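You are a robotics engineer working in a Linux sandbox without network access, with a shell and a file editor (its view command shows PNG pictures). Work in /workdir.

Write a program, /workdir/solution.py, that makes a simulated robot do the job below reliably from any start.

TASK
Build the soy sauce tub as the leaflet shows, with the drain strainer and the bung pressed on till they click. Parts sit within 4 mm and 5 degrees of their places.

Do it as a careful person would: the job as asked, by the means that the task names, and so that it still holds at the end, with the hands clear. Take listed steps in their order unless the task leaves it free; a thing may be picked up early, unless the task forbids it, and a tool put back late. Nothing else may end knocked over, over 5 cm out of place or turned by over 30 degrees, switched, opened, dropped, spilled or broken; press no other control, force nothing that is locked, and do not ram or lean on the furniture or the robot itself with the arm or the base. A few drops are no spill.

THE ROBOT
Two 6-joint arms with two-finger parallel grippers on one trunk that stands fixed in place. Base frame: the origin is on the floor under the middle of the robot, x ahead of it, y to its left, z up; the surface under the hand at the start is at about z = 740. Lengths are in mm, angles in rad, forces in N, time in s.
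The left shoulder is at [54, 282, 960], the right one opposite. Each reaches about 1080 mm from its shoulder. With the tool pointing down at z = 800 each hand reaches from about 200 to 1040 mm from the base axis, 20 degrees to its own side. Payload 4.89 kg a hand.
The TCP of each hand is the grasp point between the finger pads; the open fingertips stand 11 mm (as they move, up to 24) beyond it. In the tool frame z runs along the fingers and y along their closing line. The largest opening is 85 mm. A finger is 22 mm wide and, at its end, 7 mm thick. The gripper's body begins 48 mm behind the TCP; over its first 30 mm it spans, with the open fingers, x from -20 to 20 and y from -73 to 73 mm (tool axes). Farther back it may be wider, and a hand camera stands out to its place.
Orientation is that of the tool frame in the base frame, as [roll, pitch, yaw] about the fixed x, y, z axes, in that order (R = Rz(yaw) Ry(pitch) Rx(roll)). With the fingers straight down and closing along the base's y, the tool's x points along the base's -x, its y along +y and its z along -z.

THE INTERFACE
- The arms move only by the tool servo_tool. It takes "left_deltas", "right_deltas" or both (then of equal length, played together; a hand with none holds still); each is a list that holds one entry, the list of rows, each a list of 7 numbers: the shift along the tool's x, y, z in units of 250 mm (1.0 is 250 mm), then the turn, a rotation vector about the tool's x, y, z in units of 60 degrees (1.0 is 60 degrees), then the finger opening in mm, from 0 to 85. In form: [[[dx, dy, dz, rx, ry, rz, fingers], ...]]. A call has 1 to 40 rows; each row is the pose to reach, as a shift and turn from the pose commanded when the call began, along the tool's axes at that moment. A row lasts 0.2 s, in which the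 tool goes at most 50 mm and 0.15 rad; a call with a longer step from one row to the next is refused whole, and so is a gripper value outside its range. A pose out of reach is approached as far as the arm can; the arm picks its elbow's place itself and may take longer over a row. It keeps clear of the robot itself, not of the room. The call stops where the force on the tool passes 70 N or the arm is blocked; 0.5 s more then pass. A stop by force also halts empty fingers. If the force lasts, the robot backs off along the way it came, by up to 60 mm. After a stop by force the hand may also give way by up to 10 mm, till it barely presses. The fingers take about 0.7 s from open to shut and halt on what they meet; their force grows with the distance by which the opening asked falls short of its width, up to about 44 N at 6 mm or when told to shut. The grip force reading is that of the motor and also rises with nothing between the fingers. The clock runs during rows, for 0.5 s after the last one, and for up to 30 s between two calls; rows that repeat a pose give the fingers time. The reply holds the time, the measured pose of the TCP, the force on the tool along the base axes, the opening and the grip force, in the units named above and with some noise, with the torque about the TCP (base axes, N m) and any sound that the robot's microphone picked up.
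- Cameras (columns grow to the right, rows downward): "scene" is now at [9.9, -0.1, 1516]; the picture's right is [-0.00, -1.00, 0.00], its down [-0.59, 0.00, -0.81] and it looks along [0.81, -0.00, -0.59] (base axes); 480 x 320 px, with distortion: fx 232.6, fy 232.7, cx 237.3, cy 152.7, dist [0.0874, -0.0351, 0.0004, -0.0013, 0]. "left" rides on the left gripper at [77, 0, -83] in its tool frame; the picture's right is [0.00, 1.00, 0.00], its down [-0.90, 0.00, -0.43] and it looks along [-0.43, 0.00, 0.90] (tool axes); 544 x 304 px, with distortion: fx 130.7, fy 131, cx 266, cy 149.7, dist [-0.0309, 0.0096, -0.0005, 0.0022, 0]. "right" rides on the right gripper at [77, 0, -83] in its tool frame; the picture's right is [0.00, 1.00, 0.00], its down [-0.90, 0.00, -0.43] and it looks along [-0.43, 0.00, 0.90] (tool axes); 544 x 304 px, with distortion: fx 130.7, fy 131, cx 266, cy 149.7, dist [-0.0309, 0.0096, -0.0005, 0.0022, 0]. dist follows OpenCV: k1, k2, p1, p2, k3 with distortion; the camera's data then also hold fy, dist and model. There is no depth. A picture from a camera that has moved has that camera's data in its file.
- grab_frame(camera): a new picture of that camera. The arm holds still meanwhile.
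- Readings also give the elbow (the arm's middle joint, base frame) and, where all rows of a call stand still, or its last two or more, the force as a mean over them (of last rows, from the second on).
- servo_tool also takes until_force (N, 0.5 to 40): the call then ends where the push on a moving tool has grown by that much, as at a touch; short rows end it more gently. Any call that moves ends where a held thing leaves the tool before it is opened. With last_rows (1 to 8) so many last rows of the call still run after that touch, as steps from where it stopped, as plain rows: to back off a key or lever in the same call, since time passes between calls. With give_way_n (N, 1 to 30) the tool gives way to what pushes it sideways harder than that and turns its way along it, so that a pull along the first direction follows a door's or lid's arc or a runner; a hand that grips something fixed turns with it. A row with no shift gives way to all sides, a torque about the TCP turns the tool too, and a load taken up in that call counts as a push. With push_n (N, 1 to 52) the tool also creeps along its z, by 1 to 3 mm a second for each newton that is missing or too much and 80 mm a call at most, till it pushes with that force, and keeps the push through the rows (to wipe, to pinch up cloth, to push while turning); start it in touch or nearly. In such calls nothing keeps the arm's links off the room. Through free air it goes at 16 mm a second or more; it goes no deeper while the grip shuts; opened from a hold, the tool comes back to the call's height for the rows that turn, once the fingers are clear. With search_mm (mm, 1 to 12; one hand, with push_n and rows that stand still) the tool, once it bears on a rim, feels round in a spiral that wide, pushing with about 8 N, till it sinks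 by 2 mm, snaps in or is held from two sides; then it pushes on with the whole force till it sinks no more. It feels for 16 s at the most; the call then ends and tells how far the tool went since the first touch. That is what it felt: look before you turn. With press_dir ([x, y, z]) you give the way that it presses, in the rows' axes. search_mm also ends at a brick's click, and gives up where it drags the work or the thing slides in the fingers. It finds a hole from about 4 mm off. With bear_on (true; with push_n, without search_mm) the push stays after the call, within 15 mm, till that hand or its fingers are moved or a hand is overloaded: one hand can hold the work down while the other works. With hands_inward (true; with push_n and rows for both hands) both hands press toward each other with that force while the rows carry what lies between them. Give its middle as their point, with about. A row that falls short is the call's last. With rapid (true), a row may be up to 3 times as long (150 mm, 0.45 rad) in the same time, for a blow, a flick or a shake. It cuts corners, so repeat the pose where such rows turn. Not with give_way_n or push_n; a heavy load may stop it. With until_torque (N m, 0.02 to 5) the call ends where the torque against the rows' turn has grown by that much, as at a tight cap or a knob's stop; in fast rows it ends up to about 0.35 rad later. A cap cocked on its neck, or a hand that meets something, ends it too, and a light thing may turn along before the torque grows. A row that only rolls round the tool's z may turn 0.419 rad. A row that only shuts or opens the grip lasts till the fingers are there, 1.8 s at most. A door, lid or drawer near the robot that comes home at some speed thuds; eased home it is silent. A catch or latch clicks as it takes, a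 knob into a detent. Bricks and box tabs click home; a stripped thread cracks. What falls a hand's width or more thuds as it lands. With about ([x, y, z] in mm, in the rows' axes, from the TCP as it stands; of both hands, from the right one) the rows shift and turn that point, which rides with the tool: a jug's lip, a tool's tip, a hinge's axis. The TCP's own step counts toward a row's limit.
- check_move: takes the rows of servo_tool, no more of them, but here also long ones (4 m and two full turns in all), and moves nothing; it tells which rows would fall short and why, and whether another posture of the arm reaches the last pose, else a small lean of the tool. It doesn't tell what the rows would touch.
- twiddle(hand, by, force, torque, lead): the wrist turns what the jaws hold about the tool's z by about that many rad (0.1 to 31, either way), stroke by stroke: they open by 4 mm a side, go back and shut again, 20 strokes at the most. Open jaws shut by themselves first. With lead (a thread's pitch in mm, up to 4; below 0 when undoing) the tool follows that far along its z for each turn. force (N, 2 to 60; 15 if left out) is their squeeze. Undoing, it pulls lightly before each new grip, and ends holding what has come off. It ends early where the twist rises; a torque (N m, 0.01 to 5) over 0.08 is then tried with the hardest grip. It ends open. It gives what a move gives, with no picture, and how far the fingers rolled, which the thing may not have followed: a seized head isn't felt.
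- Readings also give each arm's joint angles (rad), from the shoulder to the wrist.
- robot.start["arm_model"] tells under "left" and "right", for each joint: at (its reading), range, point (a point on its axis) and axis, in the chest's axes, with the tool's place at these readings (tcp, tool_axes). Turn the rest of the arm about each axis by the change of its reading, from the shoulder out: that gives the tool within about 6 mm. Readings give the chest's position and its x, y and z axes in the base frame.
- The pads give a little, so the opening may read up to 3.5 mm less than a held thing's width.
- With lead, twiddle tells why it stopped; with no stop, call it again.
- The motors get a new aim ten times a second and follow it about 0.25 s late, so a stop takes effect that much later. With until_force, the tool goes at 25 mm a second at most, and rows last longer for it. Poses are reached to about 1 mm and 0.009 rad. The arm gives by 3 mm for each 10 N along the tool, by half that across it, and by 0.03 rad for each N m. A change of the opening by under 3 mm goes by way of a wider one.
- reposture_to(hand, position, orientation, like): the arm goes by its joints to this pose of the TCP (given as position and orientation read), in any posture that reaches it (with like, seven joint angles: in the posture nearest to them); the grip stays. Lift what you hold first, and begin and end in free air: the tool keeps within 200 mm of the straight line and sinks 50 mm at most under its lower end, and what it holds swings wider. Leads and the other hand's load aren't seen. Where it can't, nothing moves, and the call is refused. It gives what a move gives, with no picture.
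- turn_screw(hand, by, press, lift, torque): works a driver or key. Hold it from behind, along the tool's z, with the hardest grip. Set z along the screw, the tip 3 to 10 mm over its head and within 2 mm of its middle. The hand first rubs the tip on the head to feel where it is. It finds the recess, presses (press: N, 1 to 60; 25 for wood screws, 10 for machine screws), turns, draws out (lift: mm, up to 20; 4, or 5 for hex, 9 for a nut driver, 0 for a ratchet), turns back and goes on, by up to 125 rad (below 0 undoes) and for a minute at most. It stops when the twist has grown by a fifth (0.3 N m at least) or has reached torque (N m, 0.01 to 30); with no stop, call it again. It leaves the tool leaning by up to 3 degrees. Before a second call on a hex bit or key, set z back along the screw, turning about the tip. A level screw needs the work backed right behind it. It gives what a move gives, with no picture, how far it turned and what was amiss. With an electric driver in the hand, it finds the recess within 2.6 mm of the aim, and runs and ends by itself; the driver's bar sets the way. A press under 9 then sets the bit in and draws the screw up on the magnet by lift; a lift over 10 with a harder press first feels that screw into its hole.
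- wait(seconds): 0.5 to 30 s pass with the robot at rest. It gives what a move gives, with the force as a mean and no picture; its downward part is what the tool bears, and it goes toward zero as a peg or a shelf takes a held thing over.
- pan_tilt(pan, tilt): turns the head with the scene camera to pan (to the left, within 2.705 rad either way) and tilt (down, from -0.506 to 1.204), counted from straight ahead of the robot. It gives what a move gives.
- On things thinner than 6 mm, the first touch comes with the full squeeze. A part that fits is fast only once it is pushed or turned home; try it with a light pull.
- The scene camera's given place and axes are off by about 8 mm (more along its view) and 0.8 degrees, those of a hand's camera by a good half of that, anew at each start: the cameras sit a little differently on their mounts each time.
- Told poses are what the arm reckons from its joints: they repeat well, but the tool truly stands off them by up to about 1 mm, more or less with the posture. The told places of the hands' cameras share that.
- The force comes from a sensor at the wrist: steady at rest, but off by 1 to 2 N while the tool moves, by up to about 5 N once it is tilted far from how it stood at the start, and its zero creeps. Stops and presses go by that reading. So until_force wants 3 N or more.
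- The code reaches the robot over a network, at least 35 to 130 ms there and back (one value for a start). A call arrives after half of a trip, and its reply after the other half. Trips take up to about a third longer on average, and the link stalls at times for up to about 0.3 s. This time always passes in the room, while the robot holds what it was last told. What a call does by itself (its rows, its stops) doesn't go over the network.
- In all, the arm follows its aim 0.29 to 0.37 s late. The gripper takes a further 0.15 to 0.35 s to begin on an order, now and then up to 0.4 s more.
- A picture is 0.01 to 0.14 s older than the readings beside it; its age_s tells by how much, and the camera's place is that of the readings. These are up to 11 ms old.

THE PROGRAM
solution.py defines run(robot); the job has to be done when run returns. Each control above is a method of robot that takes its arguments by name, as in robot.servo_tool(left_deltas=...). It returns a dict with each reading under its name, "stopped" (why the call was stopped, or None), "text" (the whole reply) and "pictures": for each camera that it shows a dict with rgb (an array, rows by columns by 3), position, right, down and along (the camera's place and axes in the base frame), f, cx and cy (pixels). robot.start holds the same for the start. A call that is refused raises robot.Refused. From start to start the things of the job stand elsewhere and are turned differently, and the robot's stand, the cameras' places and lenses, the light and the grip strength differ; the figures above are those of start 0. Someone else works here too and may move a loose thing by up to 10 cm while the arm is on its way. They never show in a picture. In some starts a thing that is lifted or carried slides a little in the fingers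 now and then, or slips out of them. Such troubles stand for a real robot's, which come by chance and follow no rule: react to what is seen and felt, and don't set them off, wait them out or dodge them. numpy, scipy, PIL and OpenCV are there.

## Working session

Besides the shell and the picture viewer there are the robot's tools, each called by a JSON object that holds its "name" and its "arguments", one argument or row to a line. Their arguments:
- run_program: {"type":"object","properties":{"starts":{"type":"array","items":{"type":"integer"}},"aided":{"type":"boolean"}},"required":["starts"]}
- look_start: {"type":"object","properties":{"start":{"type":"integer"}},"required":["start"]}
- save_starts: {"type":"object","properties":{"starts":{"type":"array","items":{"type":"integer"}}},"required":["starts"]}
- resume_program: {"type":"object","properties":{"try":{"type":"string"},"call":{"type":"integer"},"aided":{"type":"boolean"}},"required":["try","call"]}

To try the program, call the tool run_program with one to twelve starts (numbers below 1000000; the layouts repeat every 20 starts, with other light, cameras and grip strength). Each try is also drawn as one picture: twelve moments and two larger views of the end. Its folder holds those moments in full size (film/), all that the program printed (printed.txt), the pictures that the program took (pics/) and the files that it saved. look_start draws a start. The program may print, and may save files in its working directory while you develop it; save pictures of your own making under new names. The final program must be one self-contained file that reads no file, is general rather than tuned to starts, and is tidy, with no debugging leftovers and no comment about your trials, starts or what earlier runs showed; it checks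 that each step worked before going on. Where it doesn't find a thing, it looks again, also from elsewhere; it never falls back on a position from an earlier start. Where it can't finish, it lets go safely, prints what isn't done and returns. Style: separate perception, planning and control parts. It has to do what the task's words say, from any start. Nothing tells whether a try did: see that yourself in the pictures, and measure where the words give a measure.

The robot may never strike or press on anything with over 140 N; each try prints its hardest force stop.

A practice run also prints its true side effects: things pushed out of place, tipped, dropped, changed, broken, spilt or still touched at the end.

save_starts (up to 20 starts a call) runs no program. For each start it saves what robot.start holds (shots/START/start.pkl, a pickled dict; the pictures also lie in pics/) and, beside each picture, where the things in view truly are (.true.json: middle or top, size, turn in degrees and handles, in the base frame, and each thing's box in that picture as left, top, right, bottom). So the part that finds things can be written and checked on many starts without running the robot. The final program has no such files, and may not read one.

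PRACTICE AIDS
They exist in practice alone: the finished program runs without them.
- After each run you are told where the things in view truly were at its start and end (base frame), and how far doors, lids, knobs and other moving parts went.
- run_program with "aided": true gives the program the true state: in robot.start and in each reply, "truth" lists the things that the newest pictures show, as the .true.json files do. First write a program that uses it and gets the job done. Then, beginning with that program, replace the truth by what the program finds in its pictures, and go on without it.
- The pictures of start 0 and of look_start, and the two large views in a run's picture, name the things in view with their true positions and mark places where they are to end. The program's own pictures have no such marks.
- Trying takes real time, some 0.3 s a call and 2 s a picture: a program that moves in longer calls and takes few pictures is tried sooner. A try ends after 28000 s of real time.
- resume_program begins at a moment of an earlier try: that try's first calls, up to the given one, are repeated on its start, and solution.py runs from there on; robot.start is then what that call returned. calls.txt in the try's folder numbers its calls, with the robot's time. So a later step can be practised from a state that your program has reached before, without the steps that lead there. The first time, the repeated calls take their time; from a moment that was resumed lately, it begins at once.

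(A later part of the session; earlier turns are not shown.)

```bash
cd /workdir; cat src/f_job.py src/y_dbg.py src/z_run.py
```

```text
# ======================================================================================================
# The job
# ======================================================================================================

class Lost(Exception):
    """Something is not as it was thought to be: the point round which to look, and the part in doubt, if any."""


class Job:
    VIEWS = {"right": ((700, -350), (870, -350), (740, -40)), "left": ((700, 300), (870, 330), (870, 150), (700, 130))}
    MORE_VIEWS = ((620, -200), (780, -520), (920, -200), (620, 0), (780, 240), (620, 420), (920, 440), (940, 60))
    TCP = np.zeros(3)

    def __init__(self, robot):
        self.sounds, self.bench = [], Bench()
        self.arms = [Arm(robot, side, self.sounds) for side in ("right", "left")]
        self.parked, self.doubted, self.troubles = set(), set(), (Stuck, robot.Refused)

    # Getting about ------------------------------------------------------------------------------------

    def travel(self, arm, goal, room, skin=None, rest=1):
        """Takes the arm to the goal on a free way, more slowly with a load; tells whether it got there."""
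        step = 48 if skin is None else 32
        skin = hand_skin(round(arm.opening)) if skin is None else skin
        way = plan_route(arm.reach, room, arm.aim, goal, skin)
        if way is None:
            note("NO WAY", arm.aim[:3, 3], goal[:3, 3])
            return False
        self.parked.discard(arm)
        sabotage(self, arm, way, step)
        return arm.move(*way, step=step, rest=rest) and (not rest or np.linalg.norm(difference(goal, arm.pose)) < 5)

    def park(self, arm, room):
        if arm not in self.parked and self.travel(arm, shift(500, 480 * arm.reach.sign, 1020) @ turn(y=180), room, rest=0):
            self.parked.add(arm)

    def make_way(self, arm, room):
        for other in self.arms:
            if other is not arm:
                self.park(other, room)

    def look_at(self, arm, room, point, distance=250, **how):
        """A picture of the point, in a list; the list is empty where the arm can't get a view of it."""
        pose = plan_look(arm.reach, room, hand_skin(85), np.array(point, float), distance, **how)
        if pose is None:
            return []
        self.make_way(arm, room)
        arm.opening = 85
        return [arm.look()] if self.travel(arm, pose, room) else []

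    def arm_near(self, point):
        return self.arms[int(point[1] > 0)]

    # Finding things -----------------------------------------------------------------------------------

    def survey(self):
        """Finds the tub, calibrates both cameras on it and finds the trays and the parts."""
        high, views = Room([], TRAY + 130), []
        for arm in self.arms:
            for point in self.VIEWS[arm.side]:
                views += self.look_at(arm, high, (*point, TRAY))
            if self.bench.the(TUB) is None:
                self.locate(TUB, views[-1:], high)
            views += self.calibrate(arm, high)
        for kind in TRAYS:
            self.locate(kind, views, high)
        for point in self.MORE_VIEWS:
            self.bench.stock_rack(views)
            for kind in self.bench.missing():
                fit = self.bench.find(kind, views)
                note("found", kind.name, fit.support)
                if fit.support >= Bench.SURE:
                    self.bench.add(kind, fit.pose)
            if not self.bench.missing():
                return
            views += self.look_at(self.arm_near(point), high, (*point, TRAY))
        self.take_stock(self.bench.the(TUB).middle)

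    def locate(self, kind, views, room):
        """Finds the tub or a tray in these pictures, or else in new ones."""
        for point in ((760, -120), (760, 80), (900, -120), (900, 80), (780, -330), (780, 260), None):
            fit = self.bench.find_tub(views[-1:]) if kind is TUB else self.bench.find_tray(kind, views)
            note("located", kind.name, fit.support)
            if fit.support >= Bench.SURE:
                return self.bench.put(kind, fit.pose)
            if point:
                views = views + self.look_at(self.arm_near(point), room, (*point, TRAY))
        raise Stuck(f"the {kind.name} is nowhere to be seen")

    def calibrate(self, arm, room):
        for _ in range(3):
            tub, views = self.bench.the(TUB).pose, []
            for roll, lean in ((0, 40), (-80, 15), (0, 15), (80, 15)):
                views += self.look_at(arm, room, apply(tub, (0, 0, DRUM_TOP)), 90, roll=roll, lean=lean, origin=self.TCP)
            if len(views) > 2:
                fit = calibrate(views, tub)
                note("calibrated", fit.support, arm.camera.mount_error, fit.pose[:3, 3], heading(fit.pose))
                front = face_front(views, fit.pose)
                if fit.support > 0.8 and front.support > 0.6:
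                    self.bench.put(TUB, front.pose)
                    return views
            arm.camera = Camera()
            self.locate(TUB, self.look_at(arm, room, tub[:3, 3]), room)
        raise Stuck(f"the {arm.side} camera can't be calibrated on the tub bottom")

    def take_stock(self, near, suspect=None):
        """Looks round the point, then over the whole table, till every part is accounted for."""
        bench, views, gone = self.bench, [], []
        x, y = np.clip(near[:2], (700, -520), (900, 400))
        rounds = [(self.arm_near(near), around((x, y), 250),
                   [(x + dx, y + dy) for dx, dy in ((0, 0), (-110, -80), (-110, 80), (40, 90), (40, -90))])]
        for arm in sorted(self.arms, key=lambda arm: arm is self.arm_near(near)):
            points = [point for point in self.MORE_VIEWS if self.arm_near(point) is arm]
            rounds.append((arm, around((790, 290 * arm.reach.sign), 350), [*self.VIEWS[arm.side], *points]))
        self.arms[0].wait(2)
        for (arm, area, points), bar in zip(rounds, (0.6, 0.55, 0.5)):
            room = bench.wary_room()
            fresh = [view for point in points for view in self.look_at(arm, room, (*point, TRAY), 240)]
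            views += fresh
            for kind in (TUB, *TRAYS):
                bench.follow(kind, fresh)
            if suspect in bench.things:
                bench.things.remove(suspect)
                gone.append(suspect)
            gone += bench.review(fresh)
            while views and any(self.search(kind, views, area, gone, bar) for kind in bench.missing()):
                pass
            if not bench.missing():
                return
            note("MISSING", [kind.name for kind in bench.missing()])

    def search(self, kind, views, area, gone, bar):
        """Takes a close look at the likeliest places of a missing part; tells whether it was found with a support
        above the bar. It may still be where one of those that are gone was, or have dropped into its seat."""
        bench, step = self.bench, self.to_do()[0]
        seats = [step.base(bench) @ step.places[0]] if step.kind is kind else []
        hints = seats + [thing.pose for thing in gone if thing.kind is kind
                         and not any(clash(kind, thing.pose, kind.shape, other.pose) for other in bench.loose(kind))]
        for _ in range(2):
            guess = bench.identify(kind, views, area, hints)
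            if guess.support < 0.35:
                break
            middle, close = apply(guess.pose, kind.middle), []
            room = Room(bench.solids() + [(kind.shape, raised(guess.pose, 15))], TRAY + 30)
            for roll, lean in ((0, 30), (-100, 10), (100, 10)):
                close += self.look_at(self.arm_near(middle), room, middle, 55 + kind.shape.radius / 3,
                                      roll=roll, lean=lean, origin=self.TCP)
            fit = bench.identify(kind, close + nearest_views(views, middle, 2), around(middle, 50), hints + [guess.pose])
            views += close
            note("searched", kind.name, fit.support, apply(fit.pose, kind.middle), tilt(fit.pose), heading(fit.pose), len(close))
            if fit.support > bar:
                thing = bench.add(kind, fit.pose)
                if any(kind.is_alike(fit.pose, seat, 3.5, 3.5) for seat in seats) and self.has_clicked(step):
                    thing.on, thing.step = step.fixture, step
                return True
        return False

    # Handling one part --------------------------------------------------------------------------------

    def aim_at(self, carry):
        """Takes the hand over the part and sees from there whether it still lies as it did."""
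        arm, thing, room = carry.arm, carry.thing, self.bench.room()
        self.make_way(arm, room)
        arm.opening = carry.grip.opening
        if not self.travel(arm, carry.hover(), room):
            arm.failed_picks.append(thing.pose @ carry.tool)
            raise Lost(arm.pose[:3, 3])
        fit = self.bench.refit(thing, [arm.look()])
        off = difference(thing.pose, fit.pose)
        note("before pick", fit.support, fit.count, off)
        if fit.support < 0.4:
            raise self.miss(carry)
        thing.pose = thing.pose @ shift(off[0]) if thing.racked and abs(off[1]) < 4 else fit.pose

    def pick(self, carry):
        """Grips the part and lifts it a little, unless it is held back."""
        arm, thing, grip = carry.arm, carry.thing, carry.grip
        pick = thing.pose @ carry.tool
        if arm.move(raised(pick, carry.hover()[2, 3] - pick[2, 3] - 12), pick, step=10, rest=1, until_force=8):
            arm.set_fingers(0)
            note("gripped", arm.gap, arm.pose[:3, 3] - pick[:3, 3], arm.force)
            if grip.least < arm.gap < grip.width + 3.5:
                carry.tool = carry.tool @ nudge(difference(pick, arm.pose) * (1, 0, 1, 0, 1, 0))
                free = arm.move(raised(arm.aim, 19), step=5, rest=1, until_force=4)
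                note("lifted", free, arm.pose[2, 3] - pick[2, 3], arm.force)
                self.check_hold(carry)
                if free:
                    return
                arm.move(raised(arm.aim, pick[2, 3] - arm.pose[2, 3]), step=5, rest=1, until_force=8)
            arm.set_fingers(grip.opening)
        note("PICK FAILED", arm.pose[:3, 3] - pick[:3, 3], arm.force)
        arm.move(raised(arm.aim, carry.hover()[2, 3] - pick[2, 3]), step=15)
        raise self.miss(carry)

    def miss(self, carry):
        """Notes a pick that came to nothing, so that another grip or another place is preferred next time."""
        carry.arm.failed_picks.append(carry.thing.pose @ carry.tool)
        self.bench.missed.append(carry.thing)
        return Lost(carry.thing.middle, carry.thing)

    def check_hold(self, carry):
        arm, thing = carry.arm, carry.thing
        if arm.gap < min(0.4 * carry.grip.width, carry.grip.least) or "left the tool" in (arm.reply["stopped"] or ""):
            thing.pose = arm.pose @ inverse(carry.tool)
            note("DROPPED", thing.pose[:3, 3], extra(arm))
            self.bench.things.remove(thing)
            raise Lost(thing.middle)

    def measure(self, carry):
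        """Sees how the part sits in the hand and where its seat is; tells whether the seat was seen."""
        arm, thing, step = carry.arm, carry.thing, carry.step
        view, expected = arm.look(), arm.pose @ inverse(carry.tool)
        fit = examine_held(thing.kind, expected, view, self.bench.solids(thing), 1 if carry.stood else 3)
        slid = np.linalg.norm(difference(expected, fit.pose)[:3]) > 4.5
        known = carry.stood and thing.kind in (STRAINER, KEY) and not slid
        thing.pose, thing.on = expected if known or fit.support < 0.5 else fit.pose, None
        carry.tool = inverse(thing.pose) @ arm.pose
        return step.on is None or self.bench.check(step.fixture, [view])

    def bring(self, carry):
        """Carries the part to its entry and sets it straight there; tells whether it got there."""
        arrived = self.travel(carry.arm, carry.stations(self.bench)[0], self.bench.room(carry.thing), carry.skin())
        self.check_hold(carry)
        for _ in range(3):
            if not (arrived and self.measure(carry)):
                return False
            entry = carry.stations(self.bench)[0]
            if np.abs(difference(carry.arm.aim, entry)).max() < 5:
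                break
            carry.arm.move(entry, step=10, rest=1, until_force=6)
            self.check_hold(carry)
        return True

    def has_clicked(self, step):
        """Whether the part was heard to click home and not to come off since, if it is one that clicks."""
        return not step.clicks or [sound for sound in self.sounds if sound in ("snap", "pop")][-1:] == ["snap"]

    def push(self, carry, end, way):
        """Pushes till the part goes no farther; gives how far it is short of its place."""
        arm, step = carry.arm, carry.step
        short = (end[:3, 3] - arm.pose[:3, 3]) @ way
        for count, force in enumerate(step.forces + step.forces[-1:]):
            arm.move(shift(*way * (short + step.beyond)) @ arm.aim, step=4, rest=1, until_force=force)
            self.check_hold(carry)
            before, short = short, (end[:3, 3] - arm.pose[:3, 3]) @ way
            note("push", force, short, arm.pose[:3, 3] - end[:3, 3], arm.force)
            on_rim, at_rest = count and short > step.depth - 2, count and before - short < 0.4
            if on_rim or (short < 0.7 or at_rest) and self.has_clicked(step):
                break
        return short

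    def seat(self, carry):
        """Pushes the part into its seat, feeling round where it meets the rim; tells whether it is in."""
        arm, step = carry.arm, carry.step
        for width in (4, 6, 8, 8):
            (_, mouth, end), way = carry.stations(self.bench), step.base(self.bench)[:3, :3] @ step.way
            arm.move(mouth, step=8, rest=1, until_force=6)
            note("mouth", width, arm.pose[:3, 3] - mouth[:3, 3], arm.force)
            self.check_hold(carry)
            short = self.push(carry, end, way)
            if short > step.slack and step.feel:
                arm.send([arm.aim] * 2, push_n=step.feel, search_mm=width, press_dir=(way @ arm.aim[:3, :3]).tolist())
                note("SEARCH", arm.pose[:3, 3] - end[:3, 3], arm.force, extra(arm))
                short = self.push(carry, end, way)
            if short <= step.slack and self.has_clicked(step):
                return True
            arm.move(shift(*way * min(short - step.depth - 9, -5)) @ arm.aim, step=8, rest=1)
            self.check_hold(carry)
            self.measure(carry)
        return False

    def let_go(self, carry):
        arm, thing = carry.arm, carry.thing
        thing.pose = arm.pose @ inverse(carry.tool)
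        arm.set_fingers(carry.grip.release)
        arm.move(carry.hover(), step=15, rest=1)

    def put_back(self, carry, pose):
        """Returns the part to where it lay, or else sets it down on what is below it."""
        carry.step, carry.place = Step("its old place", carry.thing.kind, None, [pose], 14, (5,), feel=3), pose
        if not (self.bring(carry) and self.seat(carry)):
            carry.arm.set_down()
        self.let_go(carry)

    def confirm(self, carry):
        """Sees whether the part sits on its place, with the hand off it. One that was laid on the table may
        have rolled or tipped, and is looked for anew."""
        thing, step = carry.thing, carry.step
        if step.on is None:
            raise Lost(thing.middle, thing)
        views = [carry.arm.look()]
        self.bench.check(step.fixture, views)
        thing.pose, thing.on = step.base(self.bench) @ carry.place, step.fixture
        note_truth(carry.arm, thing, self.bench.the(TUB).pose)
        if not (self.bench.sits(thing, views) and self.has_clicked(step)):
            raise Lost(thing.middle, thing)
        thing.step = step if step in LEAFLET else None

    def carry_out(self, carry):
        thing, step = carry.thing, carry.step
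        note("==", step.name, carry.arm.side, thing.pose[:2, 3], 180 - tilt(carry.tool), carry.grip.width, carry.arm.reply["time_s"])
        self.sounds.clear()
        self.aim_at(carry)
        origin = thing.pose
        self.pick(carry)
        if not (self.bring(carry) and self.seat(carry)):
            seat = carry.stations(self.bench)[2][:3, 3]
            note("PUT BACK")
            carry.arm.failed_picks.append(origin @ carry.tool)
            self.put_back(carry, origin)
            raise Lost(seat)
        self.let_go(carry)
        self.confirm(carry)

    # The whole ----------------------------------------------------------------------------------------

    def to_do(self):
        return [step for step in LEAFLET if not any(thing.step is step for thing in self.bench.things)]

    def advance(self):
        """Does the next step of the leaflet, or brings a fallen part nearer to it."""
        step, *later = self.to_do()
        for looked_again in (False, True):
            carry = plan_step(self.arms, self.bench, step, [other for other in later if other.kind is step.kind])
            if carry:
                return self.carry_out(carry)
            note("NO PLAN", step.name)
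            if not looked_again:
                thing = next(iter(self.bench.loose(step.kind)), None)
                self.take_stock((thing or self.bench.the(TUB)).middle, thing)
                if self.to_do()[:1] != [step]:
                    return None
        raise Stuck(f"no hand can bring the {step.kind.name} to its place" if self.bench.loose(step.kind)
                    else f"the {step.kind.name} is nowhere to be seen")

    def inspect(self):
        """Looks the finished tub over, in case a part that shows from outside has been knocked off its place."""
        bench, arm = self.bench, self.arm_near(self.bench.the(TUB).middle)
        for kinds in ((BUNG, LID, NARROW_HOOP), (KEY, SPIGOT, DISH, BROAD_HOOP)):
            views = self.look_at(arm, bench.room(), bench.the(kinds[0]).middle, 50, lean=30, origin=self.TCP)
            bench.check(TUB, views)
            for thing in map(bench.the, kinds):
                if thing.kind not in self.doubted and not bench.sits(thing, views):
                    thing.step = None
                    self.doubted.add(thing.kind)
                    raise Lost(thing.middle, thing)

    def build(self):
        """Does the leaflet's steps in their order, and takes stock whenever something is amiss."""
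        for _ in range(3 * len(LEAFLET)):
            checkpoint(self)
            try:
                if not self.to_do():
                    return self.inspect()
                self.advance()
            except Lost as lost:
                self.take_stock(*lost.args)
        raise Stuck("too much went wrong")

    def withdraw(self):
        """Sets down whatever a hand still holds and takes both hands out of the way."""
        for arm in self.arms:
            if arm.opening == 0 and arm.gap > 1:
                arm.set_down()
                arm.set_fingers(min(arm.gap + 12, 85))
            self.park(arm, self.bench.room() if not self.to_do() else self.bench.wary_room())

    def run(self):
        try:
            if not restore(self):
                self.survey()
            self.build()
            print("The tub is built.")
        except self.troubles as trouble:
            print(f"Stopped: {trouble}. Not done: {', '.join(step.name for step in self.to_do()) or 'the last check'}.")
        self.withdraw()


import os, pickle
np.set_printoptions(precision=1, suppress=True, linewidth=170)
VIEW_COUNT = itertools.count()
CALLS = [0]


def note(*items):
    with open("log.txt", "a") as file:
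        print(*["%.2f" % item if isinstance(item, (float, np.floating)) else item for item in items], file=file)


def extra(arm):
    return " | ".join(line for line in arm.reply["text"].split("\n") if not line.startswith(
        ("left_", "right_", "time_s", "chest", "head", "truth", "left j", "right j")))[:400]


def note_stop(arm):
    stop = arm.reply["stopped"]
    if stop and "as much as was asked" not in stop:
        note("STOP", stop, arm.force)


def keep_view(arm, picture):
    number = next(VIEW_COUNT)
    note("  view", number, arm.reply["time_s"])
    picture = dict(picture, truth=arm.seen.get("truth"))
    pickle.dump(dict(picture, tool=arm.pose, gap=arm.gap, side=arm.side, camera=vars(arm.camera)), open(f"v{number}.pkl", "wb"))


def note_truth(arm, thing, tub):
    truth = arm.seen.get("truth")
    if truth:
        things = truth["things"] if isinstance(truth, dict) else truth
        middle = apply(thing.pose, (thing.kind.skin.min(0) + thing.kind.skin.max(0)) / 2)
        near = min(things, key=lambda t: np.linalg.norm(t["centre"] - middle))
        base = [t for t in things if t["name"] == "tub bottom"]
        note("  truth", near["name"], (near["centre"] - middle) @ thing.pose[:3, :3], near["yaw"] + 90 - heading(thing.pose), near.get("size"),
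             "tub", base and base[0]["centre"] - apply(tub, (-36, 0, 40)))


class Counting:
    def __init__(self, robot):
        self._robot = robot

    def __getattr__(self, name):
        value = getattr(self._robot, name)
        if name in ("start", "Refused"):
            return value

        def call(*a, **k):
            CALLS[0] += 1
            return value(*a, **k)
        return call


CHECKS = itertools.count()


def checkpoint(job):
    number = next(CHECKS)
    note("checkpoint", number, "call", CALLS[0])
    name = lambda kind: kind and kind.name
    state = dict(calls=CALLS[0], sounds=list(job.sounds),
                 things=[(t.kind.name, t.pose, name(t.on), t.step and LEAFLET.index(t.step)) for t in job.bench.things],
                 arms=[(a.aim, a.opening, vars(a.camera), a in job.parked) for a in job.arms])
    pickle.dump(state, open(f"cp{number}.pkl", "wb"))


KINDS = {kind.name: kind for kind in (TUB, STAVE_TRAY, HOOP_TRAY, *PARTS)}


def load_things(state):
    things = []
    for name, pose, on, step in state["things"]:
        things.append(Thing(KINDS[name], pose, KINDS.get(on)))
        things[-1].step = None if step is None else LEAFLET[step]
    return things


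def restore(job):
    if job.arms[0].robot.start["time_s"] < 1:
        return False
    states = [pickle.load(open(path, "rb")) for path in open("/workdir/resume.txt").read().split()]
    state = min(states, key=lambda s: sum(np.linalg.norm(difference(a.pose, b[0])) for a, b in zip(job.arms, s["arms"])))
    job.bench.things, CALLS[0] = load_things(state), state["calls"]
    for arm, (aim, opening, camera, parked) in zip(job.arms, state["arms"]):
        arm.aim, arm.opening = aim, opening
        vars(arm.camera).update(camera)
        if parked:
            job.parked.add(arm)
    return True


def sabotage(job, arm, way, step):
    pass


def run(robot):
    Job(Counting(robot)).run()
```

```bash
cd /workdir; cat ev.sh lg.sh ed.py; cp -r src src_025; ls runs | tail -14; for s in 28 29 30 31 33 34 35 36 37; do echo "--- $s"; ./ev.sh 025_start$s | cut -c1-190 | head -24; done
```

```text
#!/bin/bash
# ev.sh run : the events of a run's log
for d in /workdir/runs/$1*; do echo "-- $(basename $d): $(cat $d/printed.txt | head -c 150)"
awk '/^checkpoint/{cp=$2" "$4} /^== /{last=$0; n=n>0?n-1:0; if(n>0||/a groove|the table/)print "["cp"]",$0; next} /DROPPED|FAILED|PUT BACK|NO WAY|NO PLAN|MISSING|searched|^gone|^STOP.*(force|block)|before pick 0\.[0-3]/{if(last&&n==0)print "["cp"]",last; last=""; n=2; print "   ",$0}' $d/log.txt | sed -E 's/ +/ /g; s/\[ /[/g; s/ \]/]/g; s/ ?(heard: [a-z, ]*)?\|? ?stopped in.*//' | cut -c1-${W:-110}; done
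#!/bin/bash
# lg.sh run from-pattern [lines]
grep -v "^found\|^front\|^checkpoint" /workdir/runs/$1/log.txt | sed -n "/${2:-== }/,\$p" | sed -E 's/ +/ /g; s/\[ /[/g; s/ \]/]/g' | cut -c1-${W:-330} | head -${3:-50}
def sub(f,a,b):
    f='/workdir/src/'+f; s=open(f).read(); assert s.count(a)==1,(f,a,s.count(a)); open(f,'w').write(s.replace(a,b))
021_start27
022_start23
023_start27
024_start21
025_start28
025_start29
025_start30
025_start31
025_start32
025_start33
025_start34
025_start35
025_start36
025_start37
--- 28
-- 025_start28: The tub is built.
--- 29
-- 025_start29: The tub is built.
[5 108] == stave 2 right [818. 164.4] 45.00 11 222.60
 DROPPED [855. 63.8 917.9]
 searched stave 0.77 [820.9 167.1 811.8] 0.00 -0.39 3
[6 133] == stave 2 right [818. 167.1] 45.00 11 241.70
[12 208] == stave 8 left [913.1 117.4] 40.00 11 430.10
 DROPPED [914.7 117.2 782.4] 
 searched stave 0.76 [910.3 88.2 812.7] 33.45 0.24 3
[13 231] == stave 8 left [911.5 114.4] 50.00 11 475.00
[15 256] == stave 10 left [818.2 356.3] 25.00 11 530.00
 DROPPED [820.2 -89. 945.9]
 searched stave 0.75 [876.1 57.1 746.8] 91.84 23.06 3
[16 283] == the table left [828.7 65.1] 120.00 36.80 593.90
 searched stave 0.84 [788.2 454.6 747.9] 89.66 168.04 3
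[17 312] == a groove left [740.2 454.6] 70.00 36.80 652.00
[19 357] == stave 11 left [816.1 126.7] 35.00 11 765.00
 PICK FAILED [0.1 0.6 10.8] [-0.2 -0.2 1.2]
 searched stave 0.64 [806.6 126.7 825.3] 0.00 -171.31 3
[20 379] == stave 11 left [912.8 356.6] 25.00 11 807.60
[26 458] == bung left [662.4 166.] 25.00 28 952.30
 searched bung 0.90 [872.5 -67.3 932.1] 0.00 31.30 3
--- 30
-- 025_start30: The tub is built.
[0 32] == drain strainer right [903.9 -411.8] 10.00 36 26.40
 before pick 0.38 106 [0.6 0.2 -0. 0. 0. 0.]
 searched drain strainer 0.72 [920.7 -365.4 762.2] 0.00 172.15 3
[1 53] == drain strainer right [920.7 -365.4] 5.00 36 105.60
--- 31
-- 025_start31: The tub is built.
--- 33
-- 025_start33: The tub is built.
--- 34
-- 025_start34: The tub is built.
[12 194] == stave 9 left [913.4 306.6] 0.00 11 377.20
 DROPPED [891. 202.6 947.9]
 searched stave 0.38 [901.1 -39.6 928.4] 71.88 -166.51 3
 searched stave 0.48 [678.2 294.7 837.3] 26.19 170.70 3
 MISSING ['stave']
 searched stave 0.45 [579. -393.8 755.5] 88.82 179.16 2
 searched stave 0.40 [581.8 -342.4 753.4] 85.54 -1.94 2
 MISSING ['stave']
 searched stave 0.64 [821. -33.8 860.1] 0.00 144.92 3
[13 277] == stave 10 left [818.3 306.7] 35.00 11 568.70
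[16 315] == broad hoop right [870.2 -263.9] 0.00 3 522.50
 DROPPED [870.9 -263.8 947.2]
 searched broad hoop 0.71 [850.3 -241.7 763.4] 0.00 -113.91 3
[17 340] == broad hoop right [850.3 -241.7] 0.00 3 699.70
--- 35
-- 025_start35: The tub is built.
--- 36
-- 025_start36: The tub is built.
[0 32] == drain strainer right [762.1 -370.5] 35.00 36 26.60
 PICK FAILED [0.4 0. 0.6] [-1. -0.2 0.1]
 searched drain strainer 0.82 [902.5 -412.9 763.4] 0.00 3.65 3
[1 57] == drain strainer right [902.5 -412.9] 5.00 36 113.00
[7 141] == stave 3 right [818.3 163.5] 40.00 11 277.40
 DROPPED [827.6 106.2 905.9]
 searched stave 0.82 [820.9 167.1 812.8] 0.00 -0.19 3
[8 166] == stave 3 right [818.3 167.1] 45.00 11 295.50
--- 37
-- 025_start37: The tub is built.
```

```bash
cd /workdir; W=170 ./lg.sh 025_start33 "== stave 1 " 400 | grep -v "view\|^tub\|lifted\|gripped" | awk '/== broad/{exit} {print}' | cut -c1-130 | head -130
```

```text
== stave 1 right [817.2 114.6] 50.00 11 180.20
before pick 0.66 250 [0.6 0.8 0.1 0. 0. 0.]
in hand 0.60 [-0.3 0.5 1.1 0.1 0.1 0.1]
SLID? 0.60 [-0.3 0.5 1.1 0.1 0.1 0.1]
mouth 4 [0.3 0.9 0.1] [-2.5 2. 1.]
push 10 1.03 [0.7 -0.4 1.] [-2.1 2.1 1.9]
push 16 0.83 [0.7 -0.8 0.8] [-3.6 0.3 16.3]
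after stave 0.72 239 [0.1 0.1 0.5 0.4 0.2 0.6]
== stave 2 right [817.3 162.6] 40.00 11 206.20
before pick 0.64 248 [-0. 0.9 0.1 0. 0. 0.]
in hand 0.71 [-0.1 0.7 1.2 0.1 0. 0.1]
mouth 4 [-0.4 0.1 0.1] [-2.2 2. -0.5]
push 10 0.81 [0.2 -0.1 0.8] [-2.5 2.2 0.2]
push 16 0.61 [-0.2 -0.5 0.6] [-2.4 3.1 14.5]
after stave 0.73 239 [-0.1 0. -0.1 0.2 0.1 0.6]
== stave 3 right [817.5 210.6] 50.00 11 231.30
before pick 0.70 250 [-0. 0.6 0.1 0. 0. 0.]
in hand 0.73 [0.1 0.7 1.1 0.2 0.1 0.3]
mouth 4 [-0. -0.5 -0.2] [-2.1 2.4 -1.8]
push 10 0.65 [0. -0.7 0.7] [-1.8 2.6 -0.3]
after stave 0.74 239 [-0.3 -0.3 -0.1 -0. 0.3 0.8]
== stave 4 left [817.7 258.6] 40.00 11 135.00
before pick 0.63 250 [0.1 0.6 0.1 0. 0. 0.]
in hand 0.70 [-0.9 0. 0.6 -0. 0.3 0.2]
mouth 4 [-0.1 0.5 -0.1] [-0.4 0.8 -2.7]
push 10 0.65 [-0.5 0.5 0.7] [-0.1 0.5 -1.1]
after stave 0.75 227 [-0.5 -0. -0.5 -0.4 -0.1 0.5]
== stave 5 left [912.7 258.3] 35.00 11 282.40
before pick 0.64 100 [1.2 -0.1 0.1 0. 0. 0.]
in hand 0.71 [0.2 1. 0.6 0.6 0. -0.3]
mouth 4 [-0.2 0.3 -0.2] [-0.3 0.9 -1.1]
push 10 0.69 [0.2 0. 0.7] [0.8 -0.3 0.9]
after stave 0.78 233 [-0.4 -0.2 0.8 0. 0.2 -0.9]
== stave 6 left [912.5 210.3] 25.00 11 306.30
before pick 0.72 240 [0.8 0.6 0.1 0. 0. 0.]
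in hand 0.74 [0.5 1.1 0.3 0.3 0.1 -0.2]
mouth 4 [-0.4 -0. 0.1] [-0.3 1.1 -1.2]
push 10 0.31 [-0.1 -0.1 0.3] [-0.5 0.8 0.6]
after stave 0.80 233 [-0.9 0.7 0.3 0.2 0.5 -0.1]
== stave 7 left [912.3 162.3] 30.00 11 328.70
before pick 0.75 241 [1.5 -0.2 0.1 0. 0. 0.]
in hand 0.70 [1.2 0.9 0.1 0.3 -0.4 -0.4]
mouth 4 [-0. -0. 0.1] [-0.3 0.3 -1.7]
push 10 -0.41 [-0.2 0.3 -0.4] [0.5 0.7 0.1]
after stave 0.76 233 [-0.6 -0.4 0.1 -0.4 0.1 -0.6]
== stave 8 left [912.2 114.3] 40.00 11 351.90
before pick 0.72 248 [1.4 0.5 0.1 0. 0. 0.]
in hand 0.66 [1.2 0.3 1.2 0.1 -0.3 -0.3]
mouth 4 [0.3 -0.2 -0.1] [-0.1 0.1 -1.5]
push 10 1.01 [0.5 -0.1 1.] [0.9 0.1 -0.2]
push 16 0.91 [0.2 -0.5 0.9] [-0.4 1.4 13.8]
after stave 0.82 233 [-0.5 0. 0.5 0.4 0.2 -0.9]
== stave 9 left [912.8 306.3] 0.00 11 378.90
before pick 0.91 234 [0.3 1.1 -0.1 0. 0. 0.]
in hand 0.58 [2. -0.5 0.5 -0.4 -0.7 0.3]
SLID? 0.84 [2.7 -21.2 -11.8 -11.8 -1.1 2.1]
in hand 0.57 [-1.4 2. 0.6 0.3 0.6 -0.2]
SLID? 0.57 [-1.4 2. 0.6 0.3 0.6 -0.2]
mouth 4 [0.2 0.5 -0.3] [-0.3 -0.5 1.]
push 10 -0.19 [-0.2 0.7 -0.2] [0.1 -0.5 1.5]
after stave 0.82 169 [-0. -0.3 -0.5 0.6 0.3 1.1]
== stave 10 left [818. 354.6] 35.00 11 409.10
before pick 0.83 106 [0.3 -0.8 -0. 0. 0. 0.]
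in hand 0.68 [-0.6 -0.3 1. -0.2 0.3 0.]
mouth 4 [-0.3 0.6 -0.3] [-1.2 0.3 -1.5]
push 10 0.96 [0.1 -0.1 1.] [0.2 0.2 -0.2]
push 16 0.76 [-0.4 0.1 0.8] [-0.1 0.8 12.7]
after stave 0.71 239 [0.1 -0.4 0.1 0.5 0.4 0.2]
== stave 11 left [817.8 306.6] 25.00 11 440.60
before pick 0.74 246 [0.1 0.9 0. 0. 0. 0.]
in hand 0.70 [-0. 0.1 0.5 -0. -0. -0.1]
mouth 4 [-0.4 0. -0.1] [-0.2 0.8 -0.7]
push 10 1.05 [-0.3 -0.1 1.1] [0.2 0.8 0.9]
push 16 0.95 [-0.5 0.3 1.] [-1. 0.8 14.]
after stave 0.74 227 [-0.2 -0.2 -0.4 -0.2 0.2 -0.5]
== stave 12 left [913. 354.3] 15.00 11 469.00
before pick 0.88 242 [-0. 0.9 -0. 0. 0. 0.]
in hand 0.64 [-0.4 0.7 0.3 -0. 0.4 0.2]
SLID? 0.85 [-1. 11.3 -2.1 6.9 0.8 0.5]
in hand 0.80 [-0.3 -0.5 -0.4 -0.1 0. 0.2]
mouth 4 [-0.1 0.1 0.4] [-0.3 -0.2 0.6]
push 10 10.03 [0.1 0.1 10.] [0. -0.1 1.4]
push 16 10.03 [-0. 0.1 10.] [0.4 -0.6 1.6]
SEARCH [-0.8 1.3 9.5] [0.8 -2.4 6.7] the left tool went since the first touch: [-1.2, 1.3, -0.4]
push 10 9.73 [-0.4 2. 9.7] [0.5 -0.6 1.5]
push 16 9.73 [-0.4 2.3 9.7] [0.8 -0.6 3.1]
in hand 0.87 [-0.1 0.5 -0.1 0.1 0. 0.2]
mouth 6 [-0.9 0.4 -0.2] [-0.3 -0.3 0.4]
push 10 10.58 [-0.4 0.5 10.6] [0.3 -0.3 1.4]
push 16 10.58 [-0.5 0.6 10.6] [0.3 -0.9 1.7]
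SEARCH [-4.4 -0.6 9.7] [3.6 -0.9 7.1] the left tool went since the first touch: [-3.5, -1.2, -1.0]
push 10 9.58 [-3.6 -0.7 9.6] [1.8 0.3 1.4]
push 16 9.58 [-3.6 -0.7 9.6] [1.9 -0.2 2.1]
in hand 0.79 [-0.6 0. 0.1 -0.3 0.3 0.1]
mouth 8 [-1.3 0.3 -0.8] [-0.2 0.5 0.4]
push 10 9.73 [-1.2 0.2 9.7] [0. -0.5 1.4]
push 16 9.63 [-1.2 0.4 9.6] [0.2 -1. 1.3]
SEARCH [4.2 -0.8 8.9] [0.1 1.6 3.3] the left tool went since the first touch: [5.5, -1.3, -0.7]
push 10 8.83 [4.1 -1.6 8.8] [0.2 0.1 1.7]
push 16 8.73 [4. -1.6 8.7] [0. 0.4 1.5]
in hand 0.79 [0.5 0.5 0.1 0.1 -0.1 0.3]
mouth 8 [0.3 0.6 -0.7] [0. -0.4 0.1]
push 10 9.43 [0.5 0.8 9.4] [-0.4 -0.5 2.1]
push 16 9.43 [0.4 0.7 9.4] [-0.2 0.1 1.6]
STOP stopped in row 2 (left hand): it sank and bears again, or is held from two sides; the commanded pose is now the measured one 
SEARCH [0.8 -5.8 -4.3] [-0.1 0.5 1.1] the left tool went since the first touch: [0.5, -6.7, -13.7] | stopped in row 2 (left hand):
push 10 -4.37 [0.8 -5.6 -4.4] [-0.3 0.8 7.9]
after stave 0.80 127 [-1.8 0.5 -0.4 -0.3 1.2 -0.9]
```

```bash
cd /workdir; cat /tmp/s.py; python /tmp/s.py 2>&1 | tail -30
```

```text
import glob,re,numpy as np
np.set_printoptions(precision=1,suppress=True,linewidth=200)
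num=lambda s:[float(x) for x in re.findall(r'-?\d+\.?\d*',s)]
N=0; rows=[]
for f in sorted(glob.glob('/workdir/runs/0(19|2[0-5])*/log.txt'.replace('0(19|2[0-5])','0[12][0-9]'))):
    run=f.split('/')[-2]
    if run<'019': continue
    for blk in open(f).read().split('\n== ')[1:]:
        L=blk.split('\n')
        if not L[0].startswith('stave') : continue
        h=num(L[0]); lean,w=h[-3],h[-2]
        ih=[l for l in L if l.startswith('in hand')]; sl=[l for l in L if l.startswith('SLID')]
        if not ih: continue
        N+=1
        push=[num(l)[1] for l in L if l.startswith('push')]; se=[num(l)[:3] for l in L if l.startswith('SEARCH')]
        aft=[num(l) for l in L if l.startswith('after')]
        first=num(ih[0]); s=num(sl[0]) if sl else None
        jumped=s is not None and s[0]>first[0]+.01
        rows.append((lean,w,first[0],jumped,len(se),push[-1] if push else np.nan))
        if jumped or se or (push and abs(push[-1])>2): print(run[2:],L[0][:8],'lean',lean,'w',w,'first',first[0],np.array(first[1:4]),'| SLID',np.array(s) if jumped else '-','| push',np.array(push),len(se),'| after',aft[0][0] if aft else None)
R=np.array(rows); print(N)
for lo,hi in ((0,10),(10,20),(20,30),(30,40),(40,70)):
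    m=(R[:,0]>=lo)&(R[:,0]<hi)&(R[:,1]==11); print(lo,hi,m.sum(),'sup %.2f'%R[m,2].mean(),'low',(R[m,2]<.65).sum(),'jumped',R[m,3].sum(),'search',(R[m,4]>0).sum(),'final push mean %.1f sd %.1f'%(np.nanmean(R[m,5]),np.nanstd(R[m,5])))
0_start14 stave 9  lean 0.0 w 11.0 first 0.67 [ 0.2 -2.6  0.1] | SLID - | push [15.3  2.   2. ] 0 | after 0.82
0_start18 stave 1  lean 40.0 w 11.0 first 0.74 [-0.3  0.5  0.8] | SLID - | push [12.9 12.6 -1.2] 1 | after 0.79
0_start18 stave 7  lean 30.0 w 11.0 first 0.71 [-0.1 -1.1  0.1] | SLID - | push [13.7 13.2 -0.1] 1 | after 0.86
0_start24 stave 4  lean 35.0 w 11.0 first 0.74 [-0.3 -1.2  0.4] | SLID - | push [13.5 11.7 11.8 -1.9] 1 | after 0.78
0_start24 stave 10 lean 35.0 w 11.0 first 0.77 [-0.1 -1.7  0.6] | SLID - | push [13.  12.1 -2.8] 1 | after 0.81
0_start24 stave 11 lean 10.0 w 11.0 first 0.81 [-0.5 -1.2  0.1] | SLID - | push [13.3 11.4 11.4 -2.3] 1 | after 0.88
1_start19 stave 1  lean 50.0 w 11.0 first 0.58 [ 0.6 -0.6  0.3] | SLID [ 0.8  0.2 -2.5  2.5  1.6  0.3  1.7] | push [1.4 1.  0.6] 0 | after 0.77
1_start19 stave 7  lean 30.0 w 11.0 first 0.82 [-1.2 -3.   0.7] | SLID - | push [-2.] 0 | after 0.85
1_start19 stave 8  lean 35.0 w 11.0 first 0.76 [-0.7 -0.6  0.4] | SLID - | push [10.  -2.2] 0 | after 0.78
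1_start21 stave 5  lean 25.0 w 11.0 first 0.64 [-0.2  1.8  0.1] | SLID [ 0.8 -0.2  5.3 -1.9  0.8 -0.3  0.2] | push [10.3 10.1  7.1  6.6  6.3 -1.8] 1 | after 0.45
1_start21 stave 5  lean 45.0 w 11.0 first 0.62 [0.2 2.8 1.5] | SLID [ 0.8 -0.1 17.6  0.5  9.8 -0.2 -1.6] | push [ 4.7 -1.4] 0 | after 0.55
1_start21 stave 6  lean 30.0 w 11.0 first 0.74 [-0.5 -0.1  0.2] | SLID - | push [13.2 11.7 11.6 11.3 11.3 11.7 11.7 -1.9] 2 | after 0.88
1_start21 stave 7  lean 25.0 w 11.0 first 0.78 [-0.   0.3  0.5] | SLID - | push [13.  11.5 10.6 -2.5] 1 | after 0.88
1_start22 stave 2  lean 40.0 w 11.0 first 0.7 [ 0.8 -0.9  0.8] | SLID - | push [14.8 14.6  0.9  0.6] 1 | after 0.79
1_start26 stave 8  lean 30.0 w 11.0 first 0.7 [ 0.6 -0.7 -0.1] | SLID - | push [18.2 17.9  4.1  3.8] 1 | after 0.88
4_start21 stave 5  lean 40.0 w 15.7 first 0.57 [-0.5  0.5  0.9] | SLID - | push [ 1.3  0.8 -5.9] 0 | after 0.76
5_start29 stave 11 lean 25.0 w 11.0 first 0.68 [-1.3  0.8 -0.2] | SLID - | push [13.9 12.2 -1.8] 1 | after 0.79
5_start30 stave 6  lean 30.0 w 11.0 first 0.7 [ 1.  -0.9 -0.1] | SLID - | push [14.5 13.6 -0.6] 1 | after 0.82
5_start30 stave 10 lean 35.0 w 11.0 first 0.69 [-0.7 -1.3  0.7] | SLID - | push [14.2 14.  12.7 12.5 12.5 12.2 11.7 11.7 12.7 12.7 -0.5] 3 | after 0.77
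5_start32 stave 11 lean 25.0 w 11.0 first 0.56 [-0.2 -0.1  0.6] | SLID [ 0.7 -1.6 11.  -2.4  7.1  0.5  0.5] | push [-2.] 0 | after 0.62
5_start33 stave 9  lean 0.0 w 11.0 first 0.58 [ 2.  -0.5  0.5] | SLID [  0.8   2.7 -21.2 -11.8 -11.8  -1.1   2.1] | push [-0.2] 0 | after 0.82
5_start33 stave 12 lean 15.0 w 11.0 first 0.64 [-0.4  0.7  0.3] | SLID [ 0.8 -1.  11.3 -2.1  6.9  0.8  0.5] | push [10.  10.   9.7  9.7 10.6 10.6  9.6  9.6  9.7  9.6  8.8  8.7  9.4  9.4 -4.4] 4 | after 0.8
5_start34 stave 3  lean 50.0 w 11.0 first 0.72 [ 0.7 -2.  -0.3] | SLID - | push [4.  3.5 3.4] 0 | after 0.75
5_start37 stave 12 lean 5.0 w 11.0 first 0.93 [-1.  -0.7 -0.3] | SLID - | push [12.6 12.4 -1.4] 1 | after 0.8
269
0 10 35 sup 0.80 low 1 jumped 1.0 search 1 final push mean -0.3 sd 0.6
10 20 22 sup 0.77 low 1 jumped 1.0 search 2 final push mean -0.4 sd 1.0
20 30 39 sup 0.75 low 3 jumped 2.0 search 3 final push mean -0.0 sd 0.9
30 40 84 sup 0.74 low 1 jumped 0.0 search 7 final push mean 0.2 sd 0.9
40 70 70 sup 0.73 low 5 jumped 2.0 search 3 final push mean 0.3 sd 0.6
```

```bash
cd /workdir; W=120 ./ev.sh 025_start32 | head -24; grep -n "^== \|^push\|^SEARCH\|^in hand\|^SLID\|PUT BACK" runs/025_start32/log.txt | sed -E 's/ +/ /g; s/\[ /[/g' | awk '/== stave 11/{c++} c>=1' | cut -c1-100 | head -90
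```

```text
-- 025_start32: Stopped: too much went wrong. Not done: bung.
[18 275] == lid left [700.7 296.5] 20.00 12 523.40
 PUT BACK
[19 333] == lid left [702.4 294.7] 20.00 12 713.80
 PUT BACK
[20 391] == lid left [702.5 295.6] 20.00 12 865.30
 PUT BACK
[21 451] == lid left [701.2 296.8] 30.00 12 1025.00
[22 466] == bung left [663.4 166.] 20.00 28 1065.30
 searched bung 0.90 [828.6 -72.4 938.1] 4.24 -170.18 3
[23 500] == bung right [828.8 -72.6] 5.00 28 1129.20
 PUT BACK
[24 565] == bung right [829.3 -72.4] 5.00 28 1276.90
 PUT BACK
[25 636] == bung right [828.7 -70.9] 10.00 28 1447.00
 PUT BACK
[26 689] == bung right [828.3 -69.5] 5.00 28 1544.80
 PUT BACK
[27 747] == bung right [827.9 -71.2] 10.00 28 1665.10
 PUT BACK
[28 812] == bung right [828.8 -73.8] 10.00 28 1810.70
 PUT BACK
[29 862] == bung right [827.5 -72.7] 5.00 28 1889.30
 PUT BACK
264:== stave 11 left [818.6 211.2] 25.00 11 463.40
270:in hand 0.56 [-0.2 -0.1 0.6 -0.2 -0.1 0.1]
271:SLID? 0.71 [-1.6 11. -2.4 7.1 0.5 0.5]
274:in hand 0.65 [-0.2 -0.3 0.2 -0.1 0.1 0.2]
275:SLID? 0.83 [-1. 6.6 -12.5 4.5 0.2 1.4]
278:in hand 0.78 [0.2 0.1 0.1 0. -0. 0.3]
281:push 10 -1.99 [-0. -0.6 -2. ] [0.5 -0.6 1.2]
286:== stave 12 left [913.9 355. ] 5.00 11 492.90
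292:in hand 0.79 [-0.2 -0.6 0.5 0.1 -0. 0.3]
295:push 10 0.41 [0.1 0.9 0.4] [0.4 -0.4 2. ]
300:== broad hoop right [870.8 -261.8] 0.00 3 282.60
306:in hand 0.70 [-0.8 0.2 -0.8 0.4 0.1 -0.1]
307:SLID? 0.70 [-0.8 0.2 -0.8 0.4 0.1 -0.1]
310:push 4 0.35 [-0.2 -0.9 0.3] [-0.7 0.6 -1.8]
315:== narrow hoop right [700.2 -262.6] 0.00 3 545.80
321:in hand 0.64 [-1.1 -0. -1.4 0.1 0.8 -0.1]
322:SLID? 0.64 [-1.1 -0. -1.4 0.1 0.8 -0.1]
325:push 4 0.87 [-0.5 -0.2 0.9] [-1.6 0.7 0.5]
326:push 4 0.37 [-0.6 -0.3 0.4] [-1.9 0.8 0.7]
331:== lid left [700.7 296.5] 20.00 12 523.40
337:in hand 0.83 [0.7 0.3 0.8 -0.1 -0.5 0.1]
340:push 5 9.02 [-0.1 1.3 9. ] [-0.1 -0.8 2.3]
341:push 8 8.92 [-0.1 1. 8.9] [-0.1 0. 1.8]
342:SEARCH [0.4 1.7 9. ] [-1.2 -0.5 5.3] the left tool went since the first touch: [0.1, 1.2, 0.2]
343:push 5 9.02 [0.1 1.9 9. ] [-0.5 -0.1 1.7]
344:push 8 9.12 [1.3 1.9 9.1] [-0.5 -0.6 1.6]
346:in hand 0.45 [0.2 -1.1 0.6 -0.2 -0.4 0.3]
347:SLID? 0.73 [0.6 -2.8 1.3 -9.4 -0.9 0.2]
350:push 5 13.29 [1.1 1.1 13.3] [0.5 0.2 0.6]
351:push 8 8.39 [1.7 1.7 8.4] [-0.1 -0.1 1.4]
352:SEARCH [0.1 -4.1 9.1] [1.1 1. 3.6] the left tool went since the first touch: [-1.3, -5.6, 0.3]
353:push 5 8.58 [-0.2 -3.7 8.6] [0.8 0.7 1.9]
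354:push 8 8.58 [-0.4 -4.3 8.6] [0.5 0.1 1.4]
356:in hand 0.50 [0. -0.1 0.4 -0.6 -0.2 0.2]
357:SLID? 0.70 [0.3 -2.3 0.8 -6.8 0.2 0.4]
360:push 5 12.15 [1.1 -2.1 12.1] [-0.5 -0.2 0.9]
361:push 8 8.95 [1.4 -0.8 8.9] [0. 0.3 1.7]
362:SEARCH [0.8 -5.9 9.2] [-0.3 0.9 2.9] the left tool went since the first touch: [0.0, -4.8, 0.1]
363:push 5 9.26 [1.5 -5.5 9.2] [0.1 0.5 2.5]
364:push 8 9.16 [0.8 -5.8 9.1] [0. 0. 1.9]
366:in hand 0.45 [0.1 -1.1 0.7 -1.1 -0.4 0.5]
367:SLID? 0.69 [0.1 -2.5 -0.7 -7.8 -0.3 0.6]
370:push 5 10.51 [-0.3 -1.7 10.5] [0.2 0.5 1.3]
371:push 8 8.11 [0.3 -1.2 8.1] [0.4 0.6 1.8]
372:SEARCH [2.2 -1.7 8.5] [0.2 1.2 3.5] left hand out of reach, approached as far as the arm can: ro
373:push 5 7.42 [3.9 -2.5 7.4] [-0.3 1.1 1.8]
374:push 8 8.02 [4.6 -2.3 8. ] [-0.7 0.2 2.1]
376:in hand 0.45 [-0.1 -1.8 1. -0.9 -0.1 0.3]
377:SLID? 0.66 [-0.3 -2.4 1.4 -6.3 0.8 -0.8]
379:PUT BACK
381:in hand 0.63 [0. 0.1 0.2 0.1 0.1 0.1]
382:SLID? 0.63 [0. 0.1 0.2 0.1 0.1 0.1]
384:push 5 -0.40 [0.8 -0.3 -0.4] [0.2 -0.1 1.3]
392:== lid left [702.4 294.7] 20.00 12 713.80
398:in hand 0.77 [0.8 0.3 0.9 -0.1 -0.5 0.2]
401:push 5 13.05 [-0.7 0.1 13.1] [0.3 -0.2 1.1]
402:push 8 11.75 [-0.2 0.4 11.8] [0. 0.1 1.1]
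403:SEARCH [-1.4 1.8 9. ] [0.9 0.3 3.1] the left tool went since the first touch: [-0.6, 1.6, -0.6]
404:push 5 8.95 [-1.3 2. 9. ] [0. 0. 1.3]
405:push 8 8.85 [-1.3 1.6 8.9] [0.3 0. 1.4]
407:in hand 0.49 [0.1 -0. -0.1 -1.1 -0.3 0.2]
408:SLID? 0.77 [0.3 -2.2 0.7 -7.1 -0.2 0.2]
411:push 5 11.86 [-0.4 1.5 11.9] [0.6 0.8 0.6]
412:push 8 10.46 [-0.2 1.4 10.5] [0.4 0.3 2. ]
413:SEARCH [5. 1.4 10.9] [-0.1 3.7 5.2] the left tool went since the first touch: [5.8, -0.4, 0.2]
414:push 5 10.76 [4.8 1.2 10.8] [0.2 0.4 0.9]
415:push 8 10.36 [5.2 0.6 10.4] [0.3 -0.1 1.9]
417:in hand 0.75 [0.1 -0.3 -0.1 -1.4 0. 0.2]
420:push 5 12.60 [1.4 -0.6 12.6] [0.5 0.3 0.9]
421:push 8 10.80 [1.6 -0.4 10.8] [0.4 0.4 -0.3]
422:SEARCH [7.6 -0.7 10.8] [-1. 3.6 5.4] the left tool went since the first touch: [6.1, -0.5, 0.3]
423:push 5 10.61 [7.5 -1. 10.6] [-0.6 0.7 0.8]
424:push 8 10.61 [7.4 -1.5 10.6] [-0.5 0.7 1.3]
426:in hand 0.50 [-0. -0.7 0.5 -1.6 -0.1 0.5]
427:SLID? 0.77 [-0.1 -1.4 0.2 -5.4 0.1 -0.1]
430:push 5 11.06 [4.9 0.3 11.1] [-0.6 0.4 -0.2]
431:push 8 10.56 [5.1 0.1 10.6] [0.1 0.3 0.1]
433:SEARCH [3.6 -4.6 4.6] [0. 0.6 1.2] the left tool went since the first touch: [-1.4, -4.8, -5.6] 
434:push 5 4.46 [3.6 -4.4 4.5] [-0.3 -0.1 1.1]
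435:push 8 4.16 [3.6 -4.8 4.2] [-0.6 0.5 1.4]
437:in hand 0.72 [0.1 -0.8 0.8 -1.4 0. 0.1]
439:PUT BACK
441:in hand 0.71 [0.5 0.6 0.2 -0.1 -0.1 0.1]
443:push 5 0.09 [0.8 -0.2 0.1] [0.5 -0.2 1.2]
451:== lid left [702.5 295.6] 20.00 12 865.30
457:in hand 0.70 [-0.8 -0.8 0.9 -0.4 0.6 -0. ]
460:push 5 8.74 [0.6 0.6 8.7] [0.2 -0.2 0.7]
461:push 8 8.64 [0.6 0.5 8.6] [0.5 -0.2 1.6]
462:SEARCH [0.3 0.5 6.4] [1.5 0.6 4.3] the left tool went since the first touch: [-0.3, 0.1, -2.0]
463:push 5 6.54 [0.3 0.6 6.5] [0.6 -0.5 1.3]
```

```bash
cd /workdir; python - <<'E'
import glob,json
seen=set()
for f in sorted(glob.glob('shots/*/pics/*scene*.true.json')+glob.glob('shots/*/*scene*.true.json')):
    d=json.load(open(f)); T=d['things'] if isinstance(d,dict) else d
    names={t['name'] for t in T}
    new=names-seen; seen|=names
    L=[t for t in T if 'leaf' in t['name'] or 'stand' in t['name']]
    print(f.split('/')[1], [{k:v for k,v in t.items() if k in('name','centre','size','yaw','top')} for t in L], sorted(new) if new else '')
E
```

```text
0 [] ['broad hoop', 'drip dish', 'narrow hoop', 'stave', 'tub bottom']
1 [] 
10 [] 
11 [] 
12 [] 
13 [] 
14 [] 
15 [] 
16 [] 
17 [] 
18 [] 
19 [] 
2 [] 
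3 [] 
33 [] 
4 [] 
5 [] 
53 [] 
6 [] 
7 [] 
8 [] 
9 [] 
```

View /workdir/start0/pics/000_scene.png

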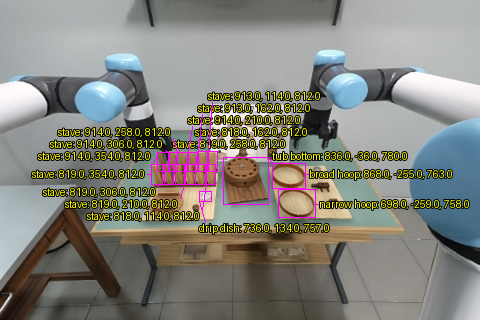

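```bash
cd /workdir; python - <<'E'
import pickle,numpy as np,cv2
tiles=[]
for s in range(20):
    st=pickle.load(open(f'shots/{s}/start.pkl','rb')); p=st['pictures']['scene']
    R=np.array([p['right'],p['down'],p['along']],float); K=np.array([[p['f'],0,p['cx']],[0,p.get('fy',p['f']),p['cy']],[0,0,1]])
    def pr(P):
        q=(np.array(P,float)-p['position'])@R.T
        return cv2.projectPoints(q,np.zeros(3),np.zeros(3),K,np.array(p.get('dist',[0]*5),float))[0][:,0]
    im=cv2.resize(np.array(p['rgb'],np.uint8),None,fx=2,fy=2,interpolation=cv2.INTER_CUBIC)
    q=pr([(975,-250,740),(975,210,740),(1131,210,1010),(1131,-250,1010)])*2
    cv2.polylines(im,[q.astype(np.int32)],True,(255,0,255),1)
    c=q.mean(0).astype(int); t=im[max(c[1]-75,0):c[1]+85,c[0]-150:c[0]+150].copy()
    t=cv2.resize(t,(300,160)); cv2.putText(t,str(s),(4,14),0,.5,(255,255,0),1); tiles.append(t)
M=np.vstack([np.hstack(tiles[i:i+5]) for i in range(0,20,5)])
cv2.imwrite('v/a.png',M[...,::-1])
E
```

```text
(no output)
```

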